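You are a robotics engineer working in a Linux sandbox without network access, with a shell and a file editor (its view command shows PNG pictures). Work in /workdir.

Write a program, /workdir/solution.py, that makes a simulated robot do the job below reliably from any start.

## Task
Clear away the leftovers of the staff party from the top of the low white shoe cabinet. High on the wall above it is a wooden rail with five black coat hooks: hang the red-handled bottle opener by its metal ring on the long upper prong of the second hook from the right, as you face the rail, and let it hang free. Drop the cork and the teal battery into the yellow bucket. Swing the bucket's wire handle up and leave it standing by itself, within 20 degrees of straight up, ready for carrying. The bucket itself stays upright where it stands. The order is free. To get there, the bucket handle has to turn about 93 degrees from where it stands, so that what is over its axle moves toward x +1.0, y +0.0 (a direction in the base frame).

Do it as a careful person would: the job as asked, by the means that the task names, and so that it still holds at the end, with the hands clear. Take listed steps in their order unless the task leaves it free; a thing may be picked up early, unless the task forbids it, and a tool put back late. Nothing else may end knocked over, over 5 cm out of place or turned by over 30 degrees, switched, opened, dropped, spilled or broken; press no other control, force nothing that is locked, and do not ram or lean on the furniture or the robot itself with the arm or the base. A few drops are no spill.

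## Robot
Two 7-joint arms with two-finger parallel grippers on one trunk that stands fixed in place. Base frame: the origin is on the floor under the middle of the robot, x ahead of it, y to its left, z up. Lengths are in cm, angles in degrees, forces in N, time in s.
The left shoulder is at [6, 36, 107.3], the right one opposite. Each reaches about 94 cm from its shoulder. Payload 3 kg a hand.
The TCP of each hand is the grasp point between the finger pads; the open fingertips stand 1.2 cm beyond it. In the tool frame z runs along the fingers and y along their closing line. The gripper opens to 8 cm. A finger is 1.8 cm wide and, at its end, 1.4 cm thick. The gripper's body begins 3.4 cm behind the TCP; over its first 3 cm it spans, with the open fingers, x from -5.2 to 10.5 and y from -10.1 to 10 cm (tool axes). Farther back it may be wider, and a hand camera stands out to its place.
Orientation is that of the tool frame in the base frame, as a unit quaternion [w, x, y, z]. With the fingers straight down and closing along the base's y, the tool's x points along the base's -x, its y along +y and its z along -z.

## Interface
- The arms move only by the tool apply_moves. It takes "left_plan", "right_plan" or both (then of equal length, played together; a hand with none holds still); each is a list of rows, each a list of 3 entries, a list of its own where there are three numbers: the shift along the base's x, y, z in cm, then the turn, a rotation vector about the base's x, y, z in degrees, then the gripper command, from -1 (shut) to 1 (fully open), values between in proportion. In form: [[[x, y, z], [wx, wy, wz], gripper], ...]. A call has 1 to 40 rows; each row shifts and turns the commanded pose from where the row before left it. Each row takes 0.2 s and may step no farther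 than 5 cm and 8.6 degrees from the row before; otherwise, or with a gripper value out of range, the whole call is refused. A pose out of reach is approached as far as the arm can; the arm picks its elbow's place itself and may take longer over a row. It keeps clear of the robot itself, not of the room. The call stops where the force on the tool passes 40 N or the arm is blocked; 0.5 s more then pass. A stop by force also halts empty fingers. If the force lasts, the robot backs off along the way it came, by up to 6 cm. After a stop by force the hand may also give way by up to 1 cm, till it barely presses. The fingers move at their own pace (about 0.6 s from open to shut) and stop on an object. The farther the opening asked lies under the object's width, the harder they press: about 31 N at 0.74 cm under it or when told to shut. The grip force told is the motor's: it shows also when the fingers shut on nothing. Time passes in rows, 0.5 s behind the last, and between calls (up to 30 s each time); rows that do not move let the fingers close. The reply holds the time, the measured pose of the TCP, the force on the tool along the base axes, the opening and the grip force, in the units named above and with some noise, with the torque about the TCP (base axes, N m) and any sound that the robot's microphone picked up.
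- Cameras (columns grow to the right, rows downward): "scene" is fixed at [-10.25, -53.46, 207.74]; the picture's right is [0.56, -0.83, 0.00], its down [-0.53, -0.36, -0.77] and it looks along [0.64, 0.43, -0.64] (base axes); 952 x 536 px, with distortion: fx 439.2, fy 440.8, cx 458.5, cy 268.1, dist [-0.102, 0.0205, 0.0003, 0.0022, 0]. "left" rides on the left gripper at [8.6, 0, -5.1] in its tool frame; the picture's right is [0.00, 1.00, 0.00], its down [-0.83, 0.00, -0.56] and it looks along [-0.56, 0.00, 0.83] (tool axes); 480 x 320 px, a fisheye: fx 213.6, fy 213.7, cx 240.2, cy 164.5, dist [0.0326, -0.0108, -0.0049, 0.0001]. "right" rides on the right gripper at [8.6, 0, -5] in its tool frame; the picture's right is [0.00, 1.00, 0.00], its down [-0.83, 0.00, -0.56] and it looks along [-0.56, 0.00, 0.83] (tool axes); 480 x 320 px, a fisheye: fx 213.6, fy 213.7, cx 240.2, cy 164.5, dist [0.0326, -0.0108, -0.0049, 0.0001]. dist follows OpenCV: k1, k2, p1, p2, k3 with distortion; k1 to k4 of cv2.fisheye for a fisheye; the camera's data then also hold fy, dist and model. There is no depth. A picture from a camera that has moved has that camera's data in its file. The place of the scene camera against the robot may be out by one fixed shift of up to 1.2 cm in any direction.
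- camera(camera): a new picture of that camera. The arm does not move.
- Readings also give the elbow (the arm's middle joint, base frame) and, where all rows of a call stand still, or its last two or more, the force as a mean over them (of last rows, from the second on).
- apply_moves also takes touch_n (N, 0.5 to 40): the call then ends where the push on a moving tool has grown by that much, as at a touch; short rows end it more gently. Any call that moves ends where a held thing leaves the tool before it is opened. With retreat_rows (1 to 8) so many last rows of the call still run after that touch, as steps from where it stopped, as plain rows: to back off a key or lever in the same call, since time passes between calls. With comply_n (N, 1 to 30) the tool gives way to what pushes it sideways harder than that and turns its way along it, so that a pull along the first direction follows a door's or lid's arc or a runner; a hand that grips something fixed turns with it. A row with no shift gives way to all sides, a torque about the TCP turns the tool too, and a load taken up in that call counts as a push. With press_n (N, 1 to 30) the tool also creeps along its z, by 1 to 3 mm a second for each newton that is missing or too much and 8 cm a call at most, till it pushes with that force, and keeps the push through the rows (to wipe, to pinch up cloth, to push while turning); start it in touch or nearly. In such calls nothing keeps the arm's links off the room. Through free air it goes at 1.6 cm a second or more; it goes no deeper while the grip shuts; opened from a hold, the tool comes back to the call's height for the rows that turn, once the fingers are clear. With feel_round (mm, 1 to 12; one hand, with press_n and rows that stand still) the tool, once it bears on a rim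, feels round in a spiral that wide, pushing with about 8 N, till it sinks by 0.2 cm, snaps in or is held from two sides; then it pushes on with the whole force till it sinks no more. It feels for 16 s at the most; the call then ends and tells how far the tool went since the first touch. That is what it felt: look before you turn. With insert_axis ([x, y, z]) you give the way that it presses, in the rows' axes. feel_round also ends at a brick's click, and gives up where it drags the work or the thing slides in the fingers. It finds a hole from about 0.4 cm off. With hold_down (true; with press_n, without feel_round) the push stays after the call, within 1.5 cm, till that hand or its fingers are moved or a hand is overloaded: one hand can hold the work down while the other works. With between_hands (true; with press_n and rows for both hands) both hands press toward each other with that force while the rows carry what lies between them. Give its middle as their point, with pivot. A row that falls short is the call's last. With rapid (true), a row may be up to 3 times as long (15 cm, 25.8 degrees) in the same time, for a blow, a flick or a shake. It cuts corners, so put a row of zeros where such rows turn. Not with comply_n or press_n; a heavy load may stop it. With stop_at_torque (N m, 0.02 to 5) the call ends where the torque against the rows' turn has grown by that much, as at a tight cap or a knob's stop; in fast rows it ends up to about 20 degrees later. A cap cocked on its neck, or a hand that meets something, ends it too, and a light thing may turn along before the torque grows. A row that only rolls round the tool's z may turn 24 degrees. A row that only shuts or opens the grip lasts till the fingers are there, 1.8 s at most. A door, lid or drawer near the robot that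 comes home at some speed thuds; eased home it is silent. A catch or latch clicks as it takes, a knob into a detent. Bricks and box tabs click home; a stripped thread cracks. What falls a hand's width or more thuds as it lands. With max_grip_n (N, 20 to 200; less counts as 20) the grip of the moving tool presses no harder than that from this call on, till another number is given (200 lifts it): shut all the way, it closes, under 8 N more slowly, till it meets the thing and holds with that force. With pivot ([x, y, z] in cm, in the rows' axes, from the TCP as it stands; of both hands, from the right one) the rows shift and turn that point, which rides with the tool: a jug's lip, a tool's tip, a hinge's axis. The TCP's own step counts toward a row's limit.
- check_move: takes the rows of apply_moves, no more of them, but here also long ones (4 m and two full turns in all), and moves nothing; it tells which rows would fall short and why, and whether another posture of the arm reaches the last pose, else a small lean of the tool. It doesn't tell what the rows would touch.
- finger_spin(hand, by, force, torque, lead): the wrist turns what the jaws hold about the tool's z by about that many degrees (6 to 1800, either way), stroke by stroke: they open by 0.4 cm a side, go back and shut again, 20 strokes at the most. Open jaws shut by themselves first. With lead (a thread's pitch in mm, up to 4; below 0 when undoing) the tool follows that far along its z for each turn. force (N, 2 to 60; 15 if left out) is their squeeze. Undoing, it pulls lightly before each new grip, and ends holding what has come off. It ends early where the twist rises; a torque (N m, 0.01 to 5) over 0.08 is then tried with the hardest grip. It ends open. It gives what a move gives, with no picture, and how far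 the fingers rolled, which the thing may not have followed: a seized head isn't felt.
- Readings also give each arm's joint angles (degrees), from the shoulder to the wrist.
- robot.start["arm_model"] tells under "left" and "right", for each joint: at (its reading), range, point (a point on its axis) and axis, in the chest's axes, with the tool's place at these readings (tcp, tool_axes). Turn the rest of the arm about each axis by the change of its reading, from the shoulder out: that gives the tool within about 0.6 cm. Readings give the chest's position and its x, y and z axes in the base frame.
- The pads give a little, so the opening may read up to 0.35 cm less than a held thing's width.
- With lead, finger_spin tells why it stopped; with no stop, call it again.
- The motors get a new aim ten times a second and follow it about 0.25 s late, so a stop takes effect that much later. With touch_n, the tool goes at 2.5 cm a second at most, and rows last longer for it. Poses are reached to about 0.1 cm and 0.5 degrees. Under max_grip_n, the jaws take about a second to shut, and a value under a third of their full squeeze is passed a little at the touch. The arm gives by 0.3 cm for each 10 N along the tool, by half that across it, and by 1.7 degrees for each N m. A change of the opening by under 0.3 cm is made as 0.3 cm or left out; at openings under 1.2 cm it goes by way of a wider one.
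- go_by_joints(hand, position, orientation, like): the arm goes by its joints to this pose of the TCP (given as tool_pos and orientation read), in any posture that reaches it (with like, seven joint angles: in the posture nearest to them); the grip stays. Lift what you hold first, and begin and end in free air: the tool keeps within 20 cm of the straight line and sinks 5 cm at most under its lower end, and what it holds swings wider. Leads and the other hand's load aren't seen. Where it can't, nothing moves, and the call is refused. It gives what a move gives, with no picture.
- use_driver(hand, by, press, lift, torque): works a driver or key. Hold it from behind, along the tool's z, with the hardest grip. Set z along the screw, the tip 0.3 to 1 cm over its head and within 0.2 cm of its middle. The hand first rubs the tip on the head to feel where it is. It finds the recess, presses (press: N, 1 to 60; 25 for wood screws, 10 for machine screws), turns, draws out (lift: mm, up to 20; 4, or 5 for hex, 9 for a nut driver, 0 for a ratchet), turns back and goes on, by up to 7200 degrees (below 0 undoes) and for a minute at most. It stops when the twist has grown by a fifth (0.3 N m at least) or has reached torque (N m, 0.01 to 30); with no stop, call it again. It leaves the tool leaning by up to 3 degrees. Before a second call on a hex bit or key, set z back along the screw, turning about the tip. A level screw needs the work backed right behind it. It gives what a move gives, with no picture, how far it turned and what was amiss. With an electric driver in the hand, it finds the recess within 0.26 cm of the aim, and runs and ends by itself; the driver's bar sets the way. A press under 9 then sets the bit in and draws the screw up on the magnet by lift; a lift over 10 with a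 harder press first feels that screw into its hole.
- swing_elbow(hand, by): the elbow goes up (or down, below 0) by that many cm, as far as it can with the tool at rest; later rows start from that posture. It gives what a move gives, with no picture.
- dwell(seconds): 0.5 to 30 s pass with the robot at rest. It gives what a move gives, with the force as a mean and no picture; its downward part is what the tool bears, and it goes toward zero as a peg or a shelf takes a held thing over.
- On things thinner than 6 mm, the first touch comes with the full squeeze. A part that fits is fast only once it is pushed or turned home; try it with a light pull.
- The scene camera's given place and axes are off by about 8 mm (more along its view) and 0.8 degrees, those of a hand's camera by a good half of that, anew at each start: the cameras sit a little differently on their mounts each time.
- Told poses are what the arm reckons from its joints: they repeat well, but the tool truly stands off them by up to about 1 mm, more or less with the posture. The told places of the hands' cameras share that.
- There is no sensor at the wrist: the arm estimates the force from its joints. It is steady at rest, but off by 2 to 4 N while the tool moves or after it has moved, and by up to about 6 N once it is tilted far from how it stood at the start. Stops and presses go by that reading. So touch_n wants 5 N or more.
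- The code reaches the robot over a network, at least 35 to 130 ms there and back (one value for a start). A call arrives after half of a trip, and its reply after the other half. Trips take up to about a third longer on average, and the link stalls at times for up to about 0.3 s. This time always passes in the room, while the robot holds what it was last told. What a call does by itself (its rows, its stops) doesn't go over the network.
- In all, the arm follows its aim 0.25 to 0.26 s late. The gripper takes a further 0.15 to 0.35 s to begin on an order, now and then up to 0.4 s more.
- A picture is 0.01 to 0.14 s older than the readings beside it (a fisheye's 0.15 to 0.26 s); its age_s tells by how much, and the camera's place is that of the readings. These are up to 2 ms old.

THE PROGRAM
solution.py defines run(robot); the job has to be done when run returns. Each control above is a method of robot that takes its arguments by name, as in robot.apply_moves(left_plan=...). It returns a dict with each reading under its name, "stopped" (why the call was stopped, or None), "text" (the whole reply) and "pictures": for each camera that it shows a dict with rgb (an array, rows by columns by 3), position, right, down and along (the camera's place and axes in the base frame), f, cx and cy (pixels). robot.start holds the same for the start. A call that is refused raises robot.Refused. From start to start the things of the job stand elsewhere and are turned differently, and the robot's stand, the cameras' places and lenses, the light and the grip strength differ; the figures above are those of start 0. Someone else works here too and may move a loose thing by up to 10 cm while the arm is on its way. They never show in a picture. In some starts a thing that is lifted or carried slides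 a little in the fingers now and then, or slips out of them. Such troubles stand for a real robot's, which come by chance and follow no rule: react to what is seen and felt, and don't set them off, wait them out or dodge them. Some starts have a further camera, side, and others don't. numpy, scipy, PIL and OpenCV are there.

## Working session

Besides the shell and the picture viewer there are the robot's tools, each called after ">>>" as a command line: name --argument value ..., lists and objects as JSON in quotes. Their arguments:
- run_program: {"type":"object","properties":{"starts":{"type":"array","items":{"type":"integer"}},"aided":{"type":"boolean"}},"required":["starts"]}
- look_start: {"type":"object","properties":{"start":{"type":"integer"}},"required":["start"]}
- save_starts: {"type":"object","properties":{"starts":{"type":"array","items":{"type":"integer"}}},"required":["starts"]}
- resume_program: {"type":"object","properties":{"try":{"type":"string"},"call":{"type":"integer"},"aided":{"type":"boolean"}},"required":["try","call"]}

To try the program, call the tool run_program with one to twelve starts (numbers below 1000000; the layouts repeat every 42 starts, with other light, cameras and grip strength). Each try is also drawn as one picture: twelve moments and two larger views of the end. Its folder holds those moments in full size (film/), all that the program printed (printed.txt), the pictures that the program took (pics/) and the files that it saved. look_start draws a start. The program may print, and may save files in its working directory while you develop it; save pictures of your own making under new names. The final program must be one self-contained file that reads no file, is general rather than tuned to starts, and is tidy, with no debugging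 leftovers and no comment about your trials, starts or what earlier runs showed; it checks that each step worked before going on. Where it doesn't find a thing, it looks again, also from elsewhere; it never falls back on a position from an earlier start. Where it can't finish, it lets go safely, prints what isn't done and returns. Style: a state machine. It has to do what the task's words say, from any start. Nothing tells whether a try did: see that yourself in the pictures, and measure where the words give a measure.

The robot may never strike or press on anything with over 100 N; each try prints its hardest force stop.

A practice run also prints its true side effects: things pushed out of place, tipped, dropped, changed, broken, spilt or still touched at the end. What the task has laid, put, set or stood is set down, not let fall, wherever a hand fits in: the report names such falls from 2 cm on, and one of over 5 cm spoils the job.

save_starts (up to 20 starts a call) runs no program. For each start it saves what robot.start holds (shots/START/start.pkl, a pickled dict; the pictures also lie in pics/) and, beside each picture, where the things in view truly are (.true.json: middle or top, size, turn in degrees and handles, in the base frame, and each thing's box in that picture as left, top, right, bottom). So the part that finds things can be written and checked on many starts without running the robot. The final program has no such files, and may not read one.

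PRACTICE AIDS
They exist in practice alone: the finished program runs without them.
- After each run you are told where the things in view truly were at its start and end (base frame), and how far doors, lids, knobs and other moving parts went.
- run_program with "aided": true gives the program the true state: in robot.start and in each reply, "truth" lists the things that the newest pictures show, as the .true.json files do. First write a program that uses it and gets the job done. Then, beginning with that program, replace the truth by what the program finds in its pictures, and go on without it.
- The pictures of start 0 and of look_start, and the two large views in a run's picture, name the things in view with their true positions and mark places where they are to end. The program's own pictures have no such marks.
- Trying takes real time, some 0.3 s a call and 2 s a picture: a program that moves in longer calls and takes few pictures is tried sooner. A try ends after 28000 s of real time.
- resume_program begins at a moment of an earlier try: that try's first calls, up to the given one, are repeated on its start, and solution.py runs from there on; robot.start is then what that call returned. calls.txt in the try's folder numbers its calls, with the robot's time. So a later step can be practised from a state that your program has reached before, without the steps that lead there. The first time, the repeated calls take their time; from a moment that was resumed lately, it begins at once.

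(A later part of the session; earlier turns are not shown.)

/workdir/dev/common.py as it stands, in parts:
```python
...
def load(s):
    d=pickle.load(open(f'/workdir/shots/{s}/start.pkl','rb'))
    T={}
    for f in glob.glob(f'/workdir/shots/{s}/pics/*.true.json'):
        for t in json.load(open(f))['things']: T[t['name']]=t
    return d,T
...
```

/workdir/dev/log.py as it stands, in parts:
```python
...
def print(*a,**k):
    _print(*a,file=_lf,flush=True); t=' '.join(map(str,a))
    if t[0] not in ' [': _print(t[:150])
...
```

>>> run_program --starts '[77,79,80,81,83,84,85,86,87,88,89,90]'

```text
start 77: the program ran to its end; ended at 271 s after 171 calls; force stops 0; side effects: none; picture: runs/025_start77/film.png
truly, at the start (base frame, cm): bottle opener middle [72.2, -36.8, 51.2], turned 17.0 degrees; fourth coat hooks hook top [84.5, -34.0, 166.8], turned -90.0 degrees; battery middle [72.0, -29.9, 52.4], turned 100.0 degrees; bucket middle [75.0, -5.0, 63.2], turned -90.0 degrees; cork middle [74.3, -52.7, 51.7], turned -50.0 degrees; bucket handle middle [61.7, -5.0, 73.8], turned to 93.0 degrees (shut 93.0, open -93.0); key cabinet door middle [65.1, 49.8, 148.0], turned to 0.0 degrees (shut 0.0, open 105.0)
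truly, at the end (base frame, cm): bottle opener middle [82.1, -34.4, 161.1], turned -20.0 degrees; fourth coat hooks hook top [84.5, -34.0, 166.8], turned -90.0 degrees; battery middle [75.1, -3.9, 51.7], turned 27.0 degrees; bucket middle [75.9, -5.6, 63.2], turned -90.0 degrees; cork middle [77.7, -8.9, 51.5], turned 2.0 degrees; bucket handle middle [75.4, -5.7, 87.8], turned to 2.1 degrees (shut 93.0, open -93.0); key cabinet door middle [65.1, 49.8, 148.0], turned to 0.0 degrees (shut 0.0, open 105.0)
truly, parts that move: bucket handle turns from 93 (shut) to -93 (open) degrees: 93 at the start, 2.1 to 93 on the way, 2.1 at the end; key cabinet door turns from 0 (shut) to 105 (open) degrees: 0 at the start, 0 to 0 on the way, 0 at the end; shoe cabinet flap turns from 0 (shut) to 90 (open) degrees: -0 at the start, -0 to -0 on the way, -0 at the end
grasp: stopped in row 6 (right hand): the held thing left the tool; the commanded pose is now the measured one

start 79: the program ran to its end; ended at 302 s after 182 calls; force stops 0; side effects: none; picture: runs/025_start79/film.png
truly, at the start (base frame, cm): bottle opener middle [79.8, -28.9, 51.2], turned 85.0 degrees; fourth coat hooks hook top [79.5, -34.0, 166.8], turned -90.0 degrees; battery middle [64.1, -35.0, 52.4], turned 151.0 degrees; bucket middle [70.0, -5.0, 63.2], turned -90.0 degrees; cork middle [72.0, -53.7, 51.7], turned -101.0 degrees; bucket handle middle [56.7, -5.0, 73.8], turned to 93.0 degrees (shut 93.0, open -93.0); key cabinet door middle [60.1, 49.8, 148.0], turned to 0.0 degrees (shut 0.0, open 105.0)
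truly, at the end (base frame, cm): bottle opener middle [76.6, -34.0, 161.3], turned -4.0 degrees; fourth coat hooks hook top [79.5, -34.0, 166.8], turned -90.0 degrees; battery middle [71.5, -0.1, 51.7], turned 130.0 degrees; bucket middle [70.4, -5.1, 63.2], turned -90.0 degrees; cork middle [76.6, -7.4, 51.5], turned 89.0 degrees; bucket handle middle [70.0, -5.1, 87.8], turned to 1.5 degrees (shut 93.0, open -93.0); key cabinet door middle [60.1, 49.8, 148.0], turned to 0.0 degrees (shut 0.0, open 105.0)
truly, parts that move: bucket handle turns from 93 (shut) to -93 (open) degrees: 93 at the start, 1.5 to 93 on the way, 1.5 at the end; key cabinet door turns from 0 (shut) to 105 (open) degrees: 0 at the start, 0 to 0 on the way, 0 at the end; shoe cabinet flap turns from 0 (shut) to 90 (open) degrees: -0 at the start, -0 to -0 on the way, -0 at the end

start 80: the program ran to its end; ended at 260 s after 164 calls; force stops 0; side effects: none; picture: runs/025_start80/film.png
truly, at the start (base frame, cm): bottle opener middle [71.1, -53.6, 51.2], turned -13.0 degrees; fourth coat hooks hook top [84.5, -34.0, 166.8], turned -90.0 degrees; battery middle [82.1, -31.6, 52.4], turned 119.0 degrees; bucket middle [75.0, -5.0, 63.2], turned -90.0 degrees; cork middle [66.8, -45.1, 51.7], turned -88.0 degrees; bucket handle middle [61.7, -5.0, 73.8], turned to 93.0 degrees (shut 93.0, open -93.0); key cabinet door middle [65.1, 49.8, 148.0], turned to 0.0 degrees (shut 0.0, open 105.0)
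truly, at the end (base frame, cm): bottle opener middle [82.1, -34.5, 161.1], turned -19.0 degrees; fourth coat hooks hook top [84.5, -34.0, 166.8], turned -90.0 degrees; battery middle [78.7, -7.1, 51.7], turned 53.0 degrees; bucket middle [75.5, -5.0, 63.2], turned -90.0 degrees; cork middle [75.6, 2.8, 51.5], turned 8.0 degrees; bucket handle middle [75.2, -5.0, 87.8], turned to 1.4 degrees (shut 93.0, open -93.0); key cabinet door middle [65.1, 49.8, 148.0], turned to 0.0 degrees (shut 0.0, open 105.0)
truly, parts that move: bucket handle turns from 93 (shut) to -93 (open) degrees: 93 at the start, 1.4 to 93 on the way, 1.4 at the end; key cabinet door turns from 0 (shut) to 105 (open) degrees: 0 at the start, 0 to 0 on the way, 0 at the end; shoe cabinet flap turns from 0 (shut) to 90 (open) degrees: -0 at the start, -0 to -0 on the way, -0 at the end
grasp: stopped in row 5 (right hand): the held thing left the tool; the commanded pose is now the measured one

start 81: the program ran to its end; ended at 234 s after 145 calls; force stops 0; side effects: none; picture: runs/025_start81/film.png
truly, at the start (base frame, cm): bottle opener middle [55.3, -11.7, 51.2], turned 175.0 degrees; fourth coat hooks hook top [74.5, -4.0, 166.8], turned -90.0 degrees; battery middle [71.6, -16.4, 52.4], turned 99.0 degrees; bucket middle [65.0, 25.0, 63.2], turned -90.0 degrees; cork middle [63.4, -6.0, 51.7], turned 142.0 degrees; bucket handle middle [51.7, 25.0, 73.8], turned to 93.0 degrees (shut 93.0, open -93.0)
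truly, at the end (base frame, cm): bottle opener middle [72.0, -3.8, 161.1], turned 15.0 degrees; fourth coat hooks hook top [74.5, -4.0, 166.8], turned -90.0 degrees; battery middle [59.5, 21.1, 51.7], turned -58.0 degrees; bucket middle [65.5, 24.9, 63.2], turned -90.0 degrees; cork middle [71.0, 28.2, 51.5], turned -57.0 degrees; bucket handle middle [65.3, 24.9, 87.8], turned to 0.7 degrees (shut 93.0, open -93.0)
truly, parts that move: bucket handle turns from 93 (shut) to -93 (open) degrees: 93 at the start, 0.7 to 93 on the way, 0.7 at the end; shoe cabinet flap turns from 0 (shut) to 90 (open) degrees: -0 at the start, -0 to -0 on the way, -0 at the end

start 83: the program ran to its end; ended at 279 s after 166 calls; force stops 0; side effects: none; picture: runs/025_start83/film.png
truly, at the start (base frame, cm): bottle opener middle [69.6, -5.2, 51.2], turned -45.0 degrees; fourth coat hooks hook top [79.5, -9.0, 166.8], turned -90.0 degrees; battery middle [58.4, -11.5, 52.4], turned -146.0 degrees; bucket middle [70.0, 20.0, 63.2], turned -90.0 degrees; cork middle [63.4, -24.3, 51.7], turned -2.0 degrees; bucket handle middle [56.7, 20.0, 73.8], turned to 93.0 degrees (shut 93.0, open -93.0); key cabinet door middle [60.1, 74.8, 148.0], turned to 0.0 degrees (shut 0.0, open 105.0)
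truly, at the end (base frame, cm): bottle opener middle [77.0, -9.3, 161.1], turned -21.0 degrees; fourth coat hooks hook top [79.5, -9.0, 166.8], turned -90.0 degrees; battery middle [69.7, 19.4, 51.7], turned -79.0 degrees; bucket middle [70.3, 20.0, 63.2], turned -90.0 degrees; cork middle [72.5, 13.4, 51.5], turned 146.0 degrees; bucket handle middle [70.4, 20.0, 87.8], turned to -0.3 degrees (shut 93.0, open -93.0); key cabinet door middle [60.1, 74.8, 148.0], turned to 0.0 degrees (shut 0.0, open 105.0)
truly, parts that move: bucket handle turns from 93 (shut) to -93 (open) degrees: 93 at the start, -0.3 to 93 on the way, -0.3 at the end; key cabinet door turns from 0 (shut) to 105 (open) degrees: 0 at the start, 0 to 0 on the way, 0 at the end; shoe cabinet flap turns from 0 (shut) to 90 (open) degrees: -0 at the start, -0 to -0 on the way, -0 at the end

start 84: the program ran to its end; ended at 237 s after 140 calls; force stops 0; side effects: none; picture: runs/025_start84/film.png
truly, at the start (base frame, cm): bottle opener middle [60.4, -31.4, 51.2], turned -122.0 degrees; fourth coat hooks hook top [79.5, -24.0, 166.8], turned -90.0 degrees; battery middle [66.4, -19.7, 52.4], turned -49.0 degrees; bucket middle [70.0, 5.0, 63.2], turned -90.0 degrees; cork middle [70.2, -43.3, 51.7], turned -141.0 degrees; bucket handle middle [56.7, 5.0, 73.8], turned to 93.0 degrees (shut 93.0, open -93.0); key cabinet door middle [60.1, 59.8, 148.0], turned to 0.0 degrees (shut 0.0, open 105.0)
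truly, at the end (base frame, cm): bottle opener middle [76.7, -24.2, 161.2], turned -2.0 degrees; fourth coat hooks hook top [79.5, -24.0, 166.8], turned -90.0 degrees; bucket middle [70.1, 5.2, 63.2], turned -90.0 degrees; cork middle [77.8, 8.8, 52.1], turned -49.0 degrees; bucket handle middle [70.0, 5.2, 87.8], turned to 0.6 degrees (shut 93.0, open -93.0); key cabinet door middle [60.1, 59.8, 148.0], turned to 0.0 degrees (shut 0.0, open 105.0)
truly, parts that move: bucket handle turns from 93 (shut) to -93 (open) degrees: 93 at the start, 0.6 to 93 on the way, 0.6 at the end; key cabinet door turns from 0 (shut) to 105 (open) degrees: 0 at the start, 0 to 0 on the way, 0 at the end; shoe cabinet flap turns from 0 (shut) to 90 (open) degrees: -0 at the start, -0 to -0 on the way, -0 at the end

start 85: the program ran to its end; ended at 279 s after 174 calls; force stops 0; side effects: none; picture: runs/025_start85/film.png
truly, at the start (base frame, cm): bottle opener middle [23.8, -88.8, 51.2], turned 44.0 degrees; fourth coat hooks hook top [35.7, -83.8, 166.8], turned -135.0 degrees; battery middle [21.1, -65.7, 52.4], turned 32.0 degrees; bucket middle [49.5, -56.6, 63.2], turned -135.0 degrees; cork middle [23.9, -80.9, 51.7], turned 81.0 degrees; bucket handle middle [40.1, -47.2, 73.8], turned to 93.0 degrees (shut 93.0, open -93.0); entrance door middle [39.9, 54.0, 99.9], turned to 0.0 degrees (shut 0.0, open 100.0)
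truly, at the end (base frame, cm): bottle opener middle [33.7, -82.2, 161.1], turned -60.0 degrees; fourth coat hooks hook top [35.7, -83.8, 166.8], turned -135.0 degrees; battery middle [51.4, -55.7, 51.7], turned 103.0 degrees; bucket middle [50.3, -56.7, 63.2], turned -134.0 degrees; cork middle [43.1, -60.2, 51.5], turned 128.0 degrees; bucket handle middle [50.2, -56.6, 87.8], turned to 0.6 degrees (shut 93.0, open -93.0); entrance door middle [39.9, 54.0, 99.9], turned to 0.0 degrees (shut 0.0, open 100.0)
truly, parts that move: bucket handle turns from 93 (shut) to -93 (open) degrees: 93 at the start, 0.6 to 93 on the way, 0.6 at the end; entrance door turns from 0 (shut) to 100 (open) degrees: 0 at the start, 0 to 0 on the way, 0 at the end; shoe cabinet flap turns from 0 (shut) to 90 (open) degrees: -0 at the start, -0 to -0 on the way, -0 at the end

start 86: the program ran to its end; ended at 367 s after 213 calls; force stops 0; side effects: none; picture: runs/025_start86/film.png
truly, at the start (base frame, cm): bottle opener middle [56.0, 2.4, 51.2], turned 161.0 degrees; fourth coat hooks hook top [74.5, -4.0, 166.8], turned -90.0 degrees; battery middle [69.0, 7.2, 52.4], turned 120.0 degrees; bucket middle [65.0, 25.0, 63.2], turned -90.0 degrees; cork middle [72.3, -21.3, 51.7], turned -23.0 degrees; bucket handle middle [51.7, 25.0, 73.8], turned to 93.0 degrees (shut 93.0, open -93.0)
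truly, at the end (base frame, cm): bottle opener middle [71.6, -4.1, 161.3], turned -1.0 degrees; fourth coat hooks hook top [74.5, -4.0, 166.8], turned -90.0 degrees; battery middle [68.6, 24.7, 52.8], turned -19.0 degrees; bucket middle [65.5, 24.9, 63.2], turned -90.0 degrees; cork middle [65.6, 26.9, 52.1], turned -177.0 degrees; bucket handle middle [65.4, 24.9, 87.8], turned to 0.6 degrees (shut 93.0, open -93.0)
truly, parts that move: bucket handle turns from 93 (shut) to -93 (open) degrees: 93 at the start, 0.6 to 93 on the way, 0.6 at the end; shoe cabinet flap turns from 0 (shut) to 90 (open) degrees: -0 at the start, -0 to -0 on the way, -0 at the end
drop: stopped (left hand): the held thing left the tool; the commanded pose is now the measured one

start 87: the program ran to its end; ended at 285 s after 179 calls; force stops 0; side effects: none; picture: runs/025_start87/film.png
truly, at the start (base frame, cm): bottle opener middle [73.9, -43.9, 51.2], turned 52.0 degrees; fourth coat hooks hook top [79.5, -34.0, 166.8], turned -90.0 degrees; battery middle [59.6, -52.5, 52.4], turned 5.0 degrees; bucket middle [70.0, -5.0, 63.2], turned -90.0 degrees; cork middle [64.9, -52.4, 51.7], turned -121.0 degrees; bucket handle middle [56.7, -5.0, 73.8], turned to 93.0 degrees (shut 93.0, open -93.0); key cabinet door middle [60.1, 49.8, 148.0], turned to 0.0 degrees (shut 0.0, open 105.0)
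truly, at the end (base frame, cm): bottle opener middle [76.8, -34.2, 161.2], turned -2.0 degrees; fourth coat hooks hook top [79.5, -34.0, 166.8], turned -90.0 degrees; battery middle [67.9, -5.1, 51.7], turned 103.0 degrees; bucket middle [70.3, -5.4, 63.2], turned -90.0 degrees; cork middle [78.0, -7.3, 51.5], turned -79.0 degrees; bucket handle middle [69.6, -5.4, 87.8], turned to 2.7 degrees (shut 93.0, open -93.0); key cabinet door middle [60.1, 49.8, 148.0], turned to 0.0 degrees (shut 0.0, open 105.0)
truly, parts that move: bucket handle turns from 93 (shut) to -93 (open) degrees: 93 at the start, 2.7 to 93 on the way, 2.7 at the end; key cabinet door turns from 0 (shut) to 105 (open) degrees: 0 at the start, 0 to 0 on the way, 0 at the end; shoe cabinet flap turns from 0 (shut) to 90 (open) degrees: -0 at the start, -0 to -0 on the way, -0 at the end
grasp: stopped in row 6 (right hand): the held thing left the tool; the commanded pose is now the measured one
grasp: stopped in row 6 (right hand): the held thing left the tool; the commanded pose is now the measured one

start 88: the program ran to its end; ended at 359 s after 215 calls; force stops 0; side effects: none; picture: runs/025_start88/film.png
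truly, at the start (base frame, cm): bottle opener middle [74.3, -15.1, 51.2], turned 116.0 degrees; fourth coat hooks hook top [74.5, -4.0, 166.8], turned -90.0 degrees; battery middle [74.6, 6.2, 52.4], turned -163.0 degrees; bucket middle [65.0, 25.0, 63.2], turned -90.0 degrees; cork middle [64.5, -11.2, 51.7], turned -96.0 degrees; bucket handle middle [51.7, 25.0, 73.8], turned to 93.0 degrees (shut 93.0, open -93.0)
truly, at the end (base frame, cm): bottle opener middle [72.0, -3.8, 161.1], turned 15.0 degrees; fourth coat hooks hook top [74.5, -4.0, 166.8], turned -90.0 degrees; battery middle [67.2, 29.1, 51.7], turned 130.0 degrees; bucket middle [65.2, 25.0, 63.2], turned -90.0 degrees; cork middle [72.1, 27.3, 51.5], turned -72.0 degrees; bucket handle middle [64.9, 25.0, 87.8], turned to 1.4 degrees (shut 93.0, open -93.0)
truly, parts that move: bucket handle turns from 93 (shut) to -93 (open) degrees: 93 at the start, 1.4 to 93 on the way, 1.4 at the end; shoe cabinet flap turns from 0 (shut) to 90 (open) degrees: -0 at the start, -0 to -0 on the way, -0 at the end
grasp: stopped in row 6 (right hand): the held thing left the tool; the commanded pose is now the measured one

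start 89: the program ran to its end; ended at 335 s after 198 calls; force stops 0; side effects: none; picture: runs/025_start89/film.png
truly, at the start (base frame, cm): bottle opener middle [81.4, -34.1, 51.2], turned -90.0 degrees; fourth coat hooks hook top [79.5, -24.0, 166.8], turned -90.0 degrees; battery middle [76.5, -22.7, 52.4], turned -124.0 degrees; bucket middle [70.0, 5.0, 63.2], turned -90.0 degrees; cork middle [69.3, -37.8, 51.7], turned -26.0 degrees; bucket handle middle [56.7, 5.0, 73.8], turned to 93.0 degrees (shut 93.0, open -93.0); key cabinet door middle [60.1, 59.8, 148.0], turned to 0.0 degrees (shut 0.0, open 105.0)
truly, at the end (base frame, cm): bottle opener middle [76.8, -24.4, 161.2], turned -4.0 degrees; fourth coat hooks hook top [79.5, -24.0, 166.8], turned -90.0 degrees; battery middle [67.2, 7.8, 51.7], turned -71.0 degrees; bucket middle [70.3, 5.0, 63.2], turned -90.0 degrees; cork middle [75.1, 10.8, 52.1], turned -120.0 degrees; bucket handle middle [70.1, 5.0, 87.8], turned to 1.1 degrees (shut 93.0, open -93.0); key cabinet door middle [60.1, 59.8, 148.0], turned to 0.0 degrees (shut 0.0, open 105.0)
truly, parts that move: bucket handle turns from 93 (shut) to -93 (open) degrees: 93 at the start, 1.1 to 93 on the way, 1.1 at the end; key cabinet door turns from 0 (shut) to 105 (open) degrees: 0 at the start, 0 to 0 on the way, 0 at the end; shoe cabinet flap turns from 0 (shut) to 90 (open) degrees: -0 at the start, -0 to -0 on the way, -0 at the end
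grasp: stopped in row 6 (right hand): the held thing left the tool; the commanded pose is now the measured one

start 90: the program ran to its end; ended at 331 s after 194 calls; force stops 0; side effects: none; picture: runs/025_start90/film.png
truly, at the start (base frame, cm): bottle opener middle [78.0, 20.0, 51.2], turned 141.0 degrees; fourth coat hooks hook top [73.2, 39.2, 166.8], turned -45.0 degrees; battery middle [61.2, 36.2, 52.4], turned 59.0 degrees; bucket middle [46.0, 53.0, 63.2], turned -45.0 degrees; cork middle [56.3, 25.3, 51.7], turned -178.0 degrees; bucket handle middle [36.6, 43.6, 73.8], turned to 93.0 degrees (shut 93.0, open -93.0)
truly, at the end (base frame, cm): bottle opener middle [71.2, 37.2, 161.3], turned 41.0 degrees; fourth coat hooks hook top [73.2, 39.2, 166.8], turned -45.0 degrees; battery middle [47.0, 53.7, 51.7], turned -7.0 degrees; bucket middle [46.2, 53.1, 63.2], turned -46.0 degrees; cork middle [41.1, 49.5, 51.5], turned -45.0 degrees; bucket handle middle [46.0, 52.8, 87.8], turned to 1.3 degrees (shut 93.0, open -93.0)
truly, parts that move: bucket handle turns from 93 (shut) to -93 (open) degrees: 93 at the start, 1.3 to 93 on the way, 1.3 at the end; shoe cabinet flap turns from 0 (shut) to 90 (open) degrees: -0 at the start, -0 to -0 on the way, -0 at the end
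```

```bash
cd /workdir; python3 - <<'E'
import glob,json,numpy as np
from PIL import Image,ImageDraw
d='runs/025_start84/pics/'
sel=[]
for f in sorted(glob.glob(d+'*_[lr]*.json')):
    j=json.load(open(f))
    p=np.array(j['position']);a=np.array(j['along'])
    if a[2]<-0.93 and np.hypot(p[0]-70,p[1]-5)<14: sel.append(f[:-5]+'.png')
print(sel)
sel=sel[-6:]
W=Image.new('RGB',(480*3,320*2))
for i,f in enumerate(sel):
    im=Image.open(f).convert('RGB'); ImageDraw.Draw(im).text((4,4),f.split('/')[-1],fill=(255,255,0)); W.paste(im,(480*(i%3),320*(i//3)))
W.save('/tmp/s84.png')
W=Image.new('RGB',(400*4,250*3))
for i,s in enumerate([77,79,80,81,83,84,85,86,87,88,89,90]):
    im=Image.open('runs/025_start%d/film.png'%s).convert('RGB').crop((0,600,640,1000)).resize((400,250),Image.LANCZOS)
    ImageDraw.Draw(im).text((4,1),str(s),fill=(255,255,255)); W.paste(im,(400*(i%4),250*(i//4)))
W.save('/tmp/ends.png')
E
ls runs/025_start84 runs/025_start84/film
```

```text
['runs/025_start84/pics/043_right.png', 'runs/025_start84/pics/078_right.png', 'runs/025_start84/pics/152_right.png', 'runs/025_start84/pics/168_right.png']
runs/025_start84:
calls.txt
film
film.png
pics
printed.txt
solution.py

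runs/025_start84/film:
00_0s.png
01_17s.png
02_38s.png
03_49s.png
04_66s.png
05_83s.png
06_104s.png
07_126s.png
08_150s.png
09_168s.png
10_201s.png
11_237s.png
```

View /tmp/s84.png

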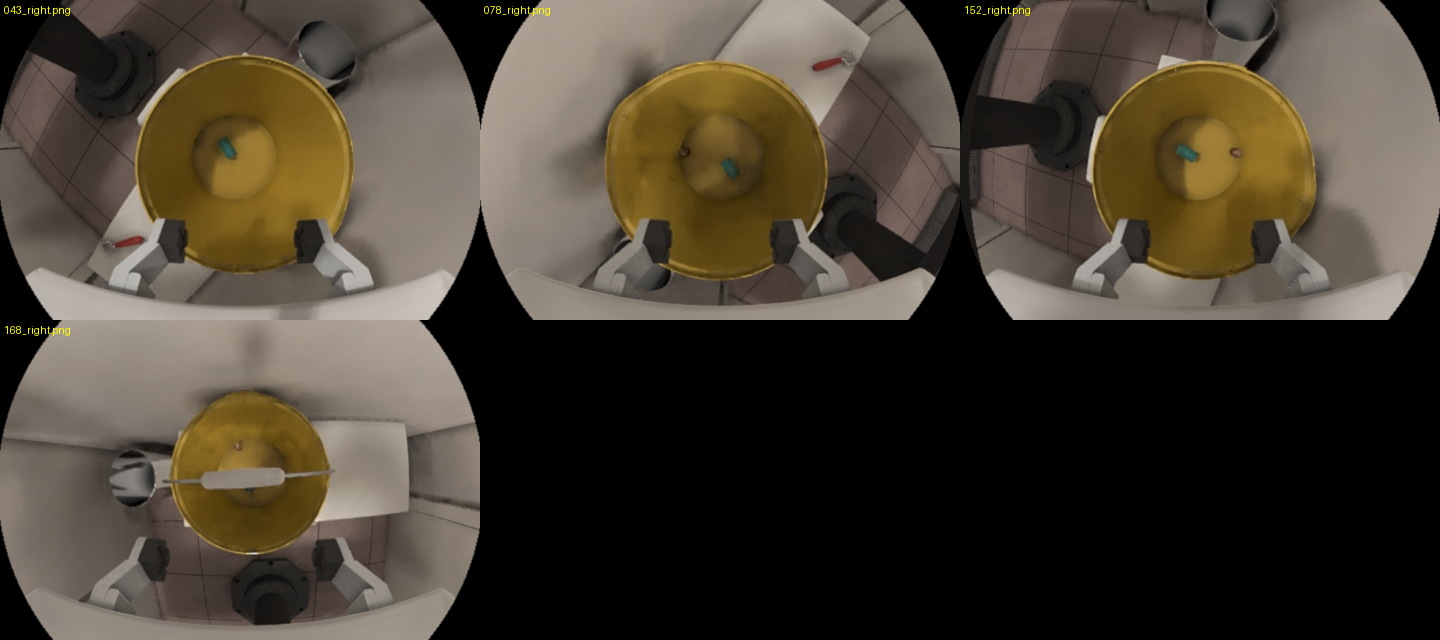

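View /tmp/ends.png

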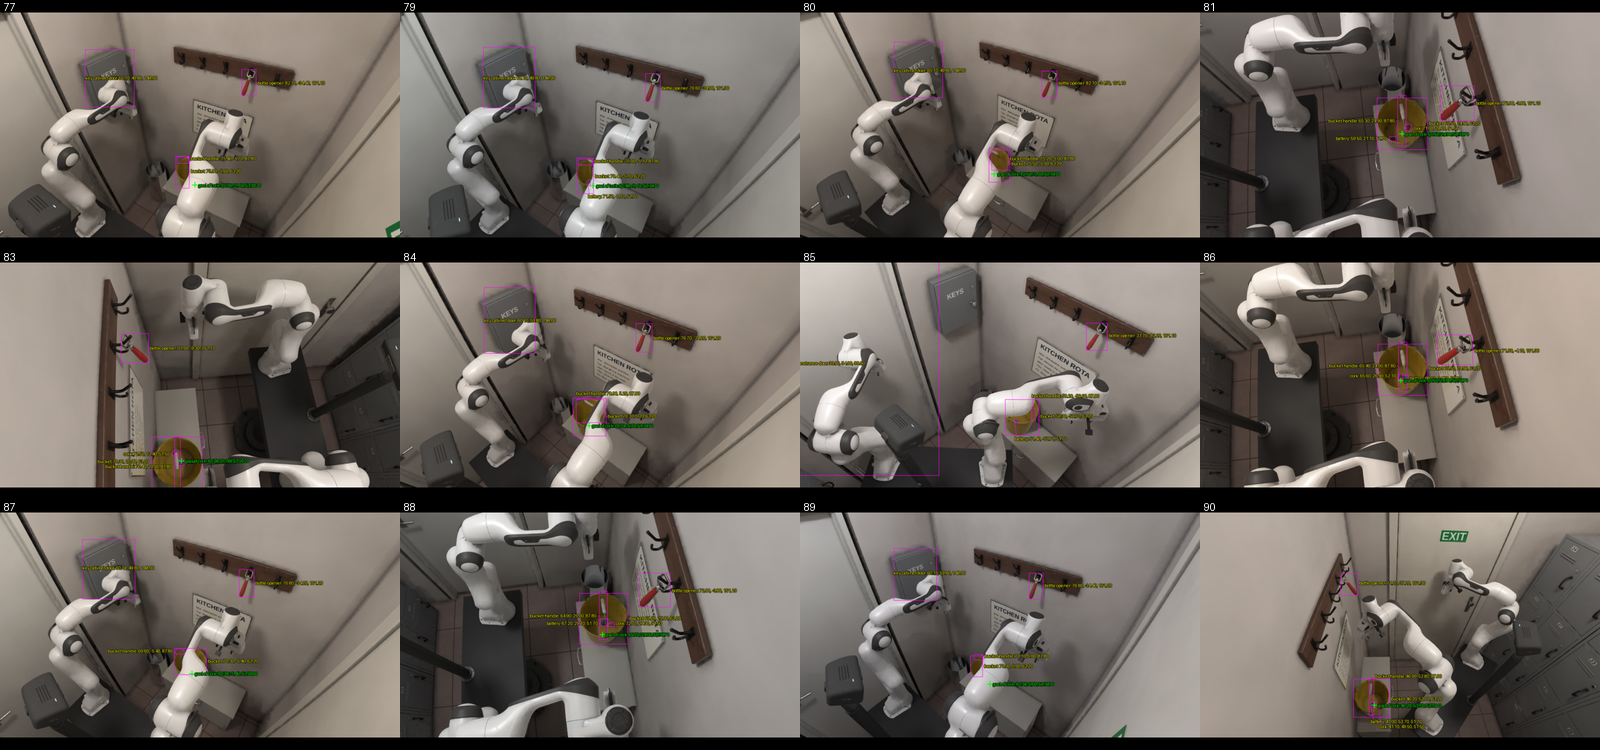

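```bash
cd /workdir; cmp solution.py runs/025_start90/solution.py && echo same; python3 - <<'E'
import glob,json,numpy as np
from PIL import Image,ImageDraw
W=Image.new('RGB',(480*2,320*2))
for r,(s,b) in enumerate(((65,(49.5,49.5)),(73,(70,0)))):
    sel=[]
    for f in sorted(glob.glob('runs/024_start%d/pics/*_[lr]*.json'%s)):
        j=json.load(open(f)); p=np.array(j['position']);a=np.array(j['along'])
        if a[2]<-0.93 and np.hypot(p[0]-b[0],p[1]-b[1])<14: sel.append(f[:-5]+'.png')
    for i,f in enumerate(sel[-2:]):
        im=Image.open(f).convert('RGB'); ImageDraw.Draw(im).text((4,4),'%d %s'%(s,f.split('/')[-1]),fill=(255,255,0)); W.paste(im,(480*i,320*r))
W.save('/tmp/s65.png')
E
grep -c "left the tool" runs/025_start*/printed.txt
```

```text
same
runs/025_start77/printed.txt:1
runs/025_start79/printed.txt:0
runs/025_start80/printed.txt:1
runs/025_start81/printed.txt:0
runs/025_start83/printed.txt:0
runs/025_start84/printed.txt:0
runs/025_start85/printed.txt:0
runs/025_start86/printed.txt:1
runs/025_start87/printed.txt:2
runs/025_start88/printed.txt:1
runs/025_start89/printed.txt:1
runs/025_start90/printed.txt:0
```

View /tmp/s65.png

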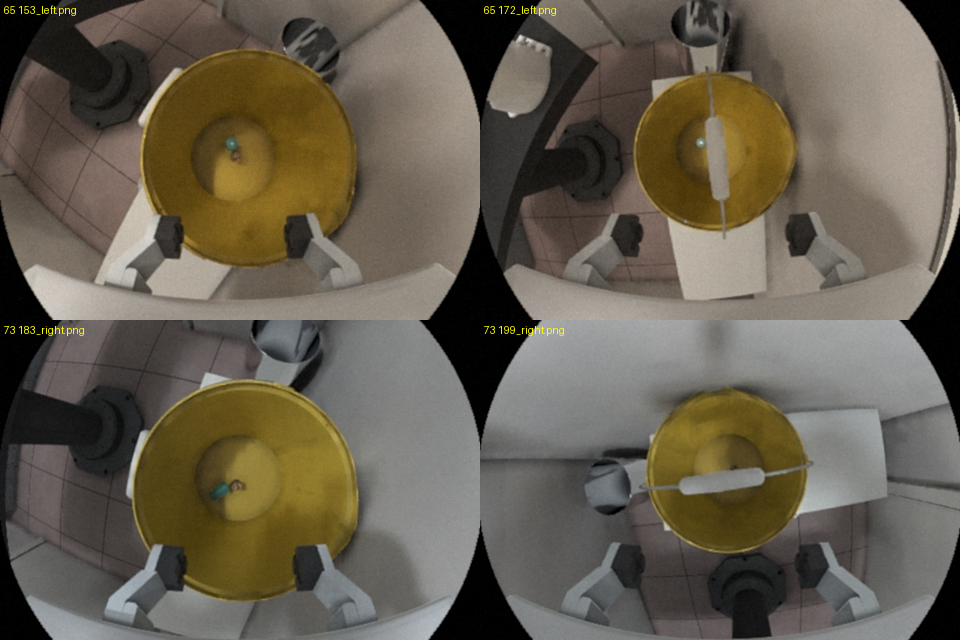

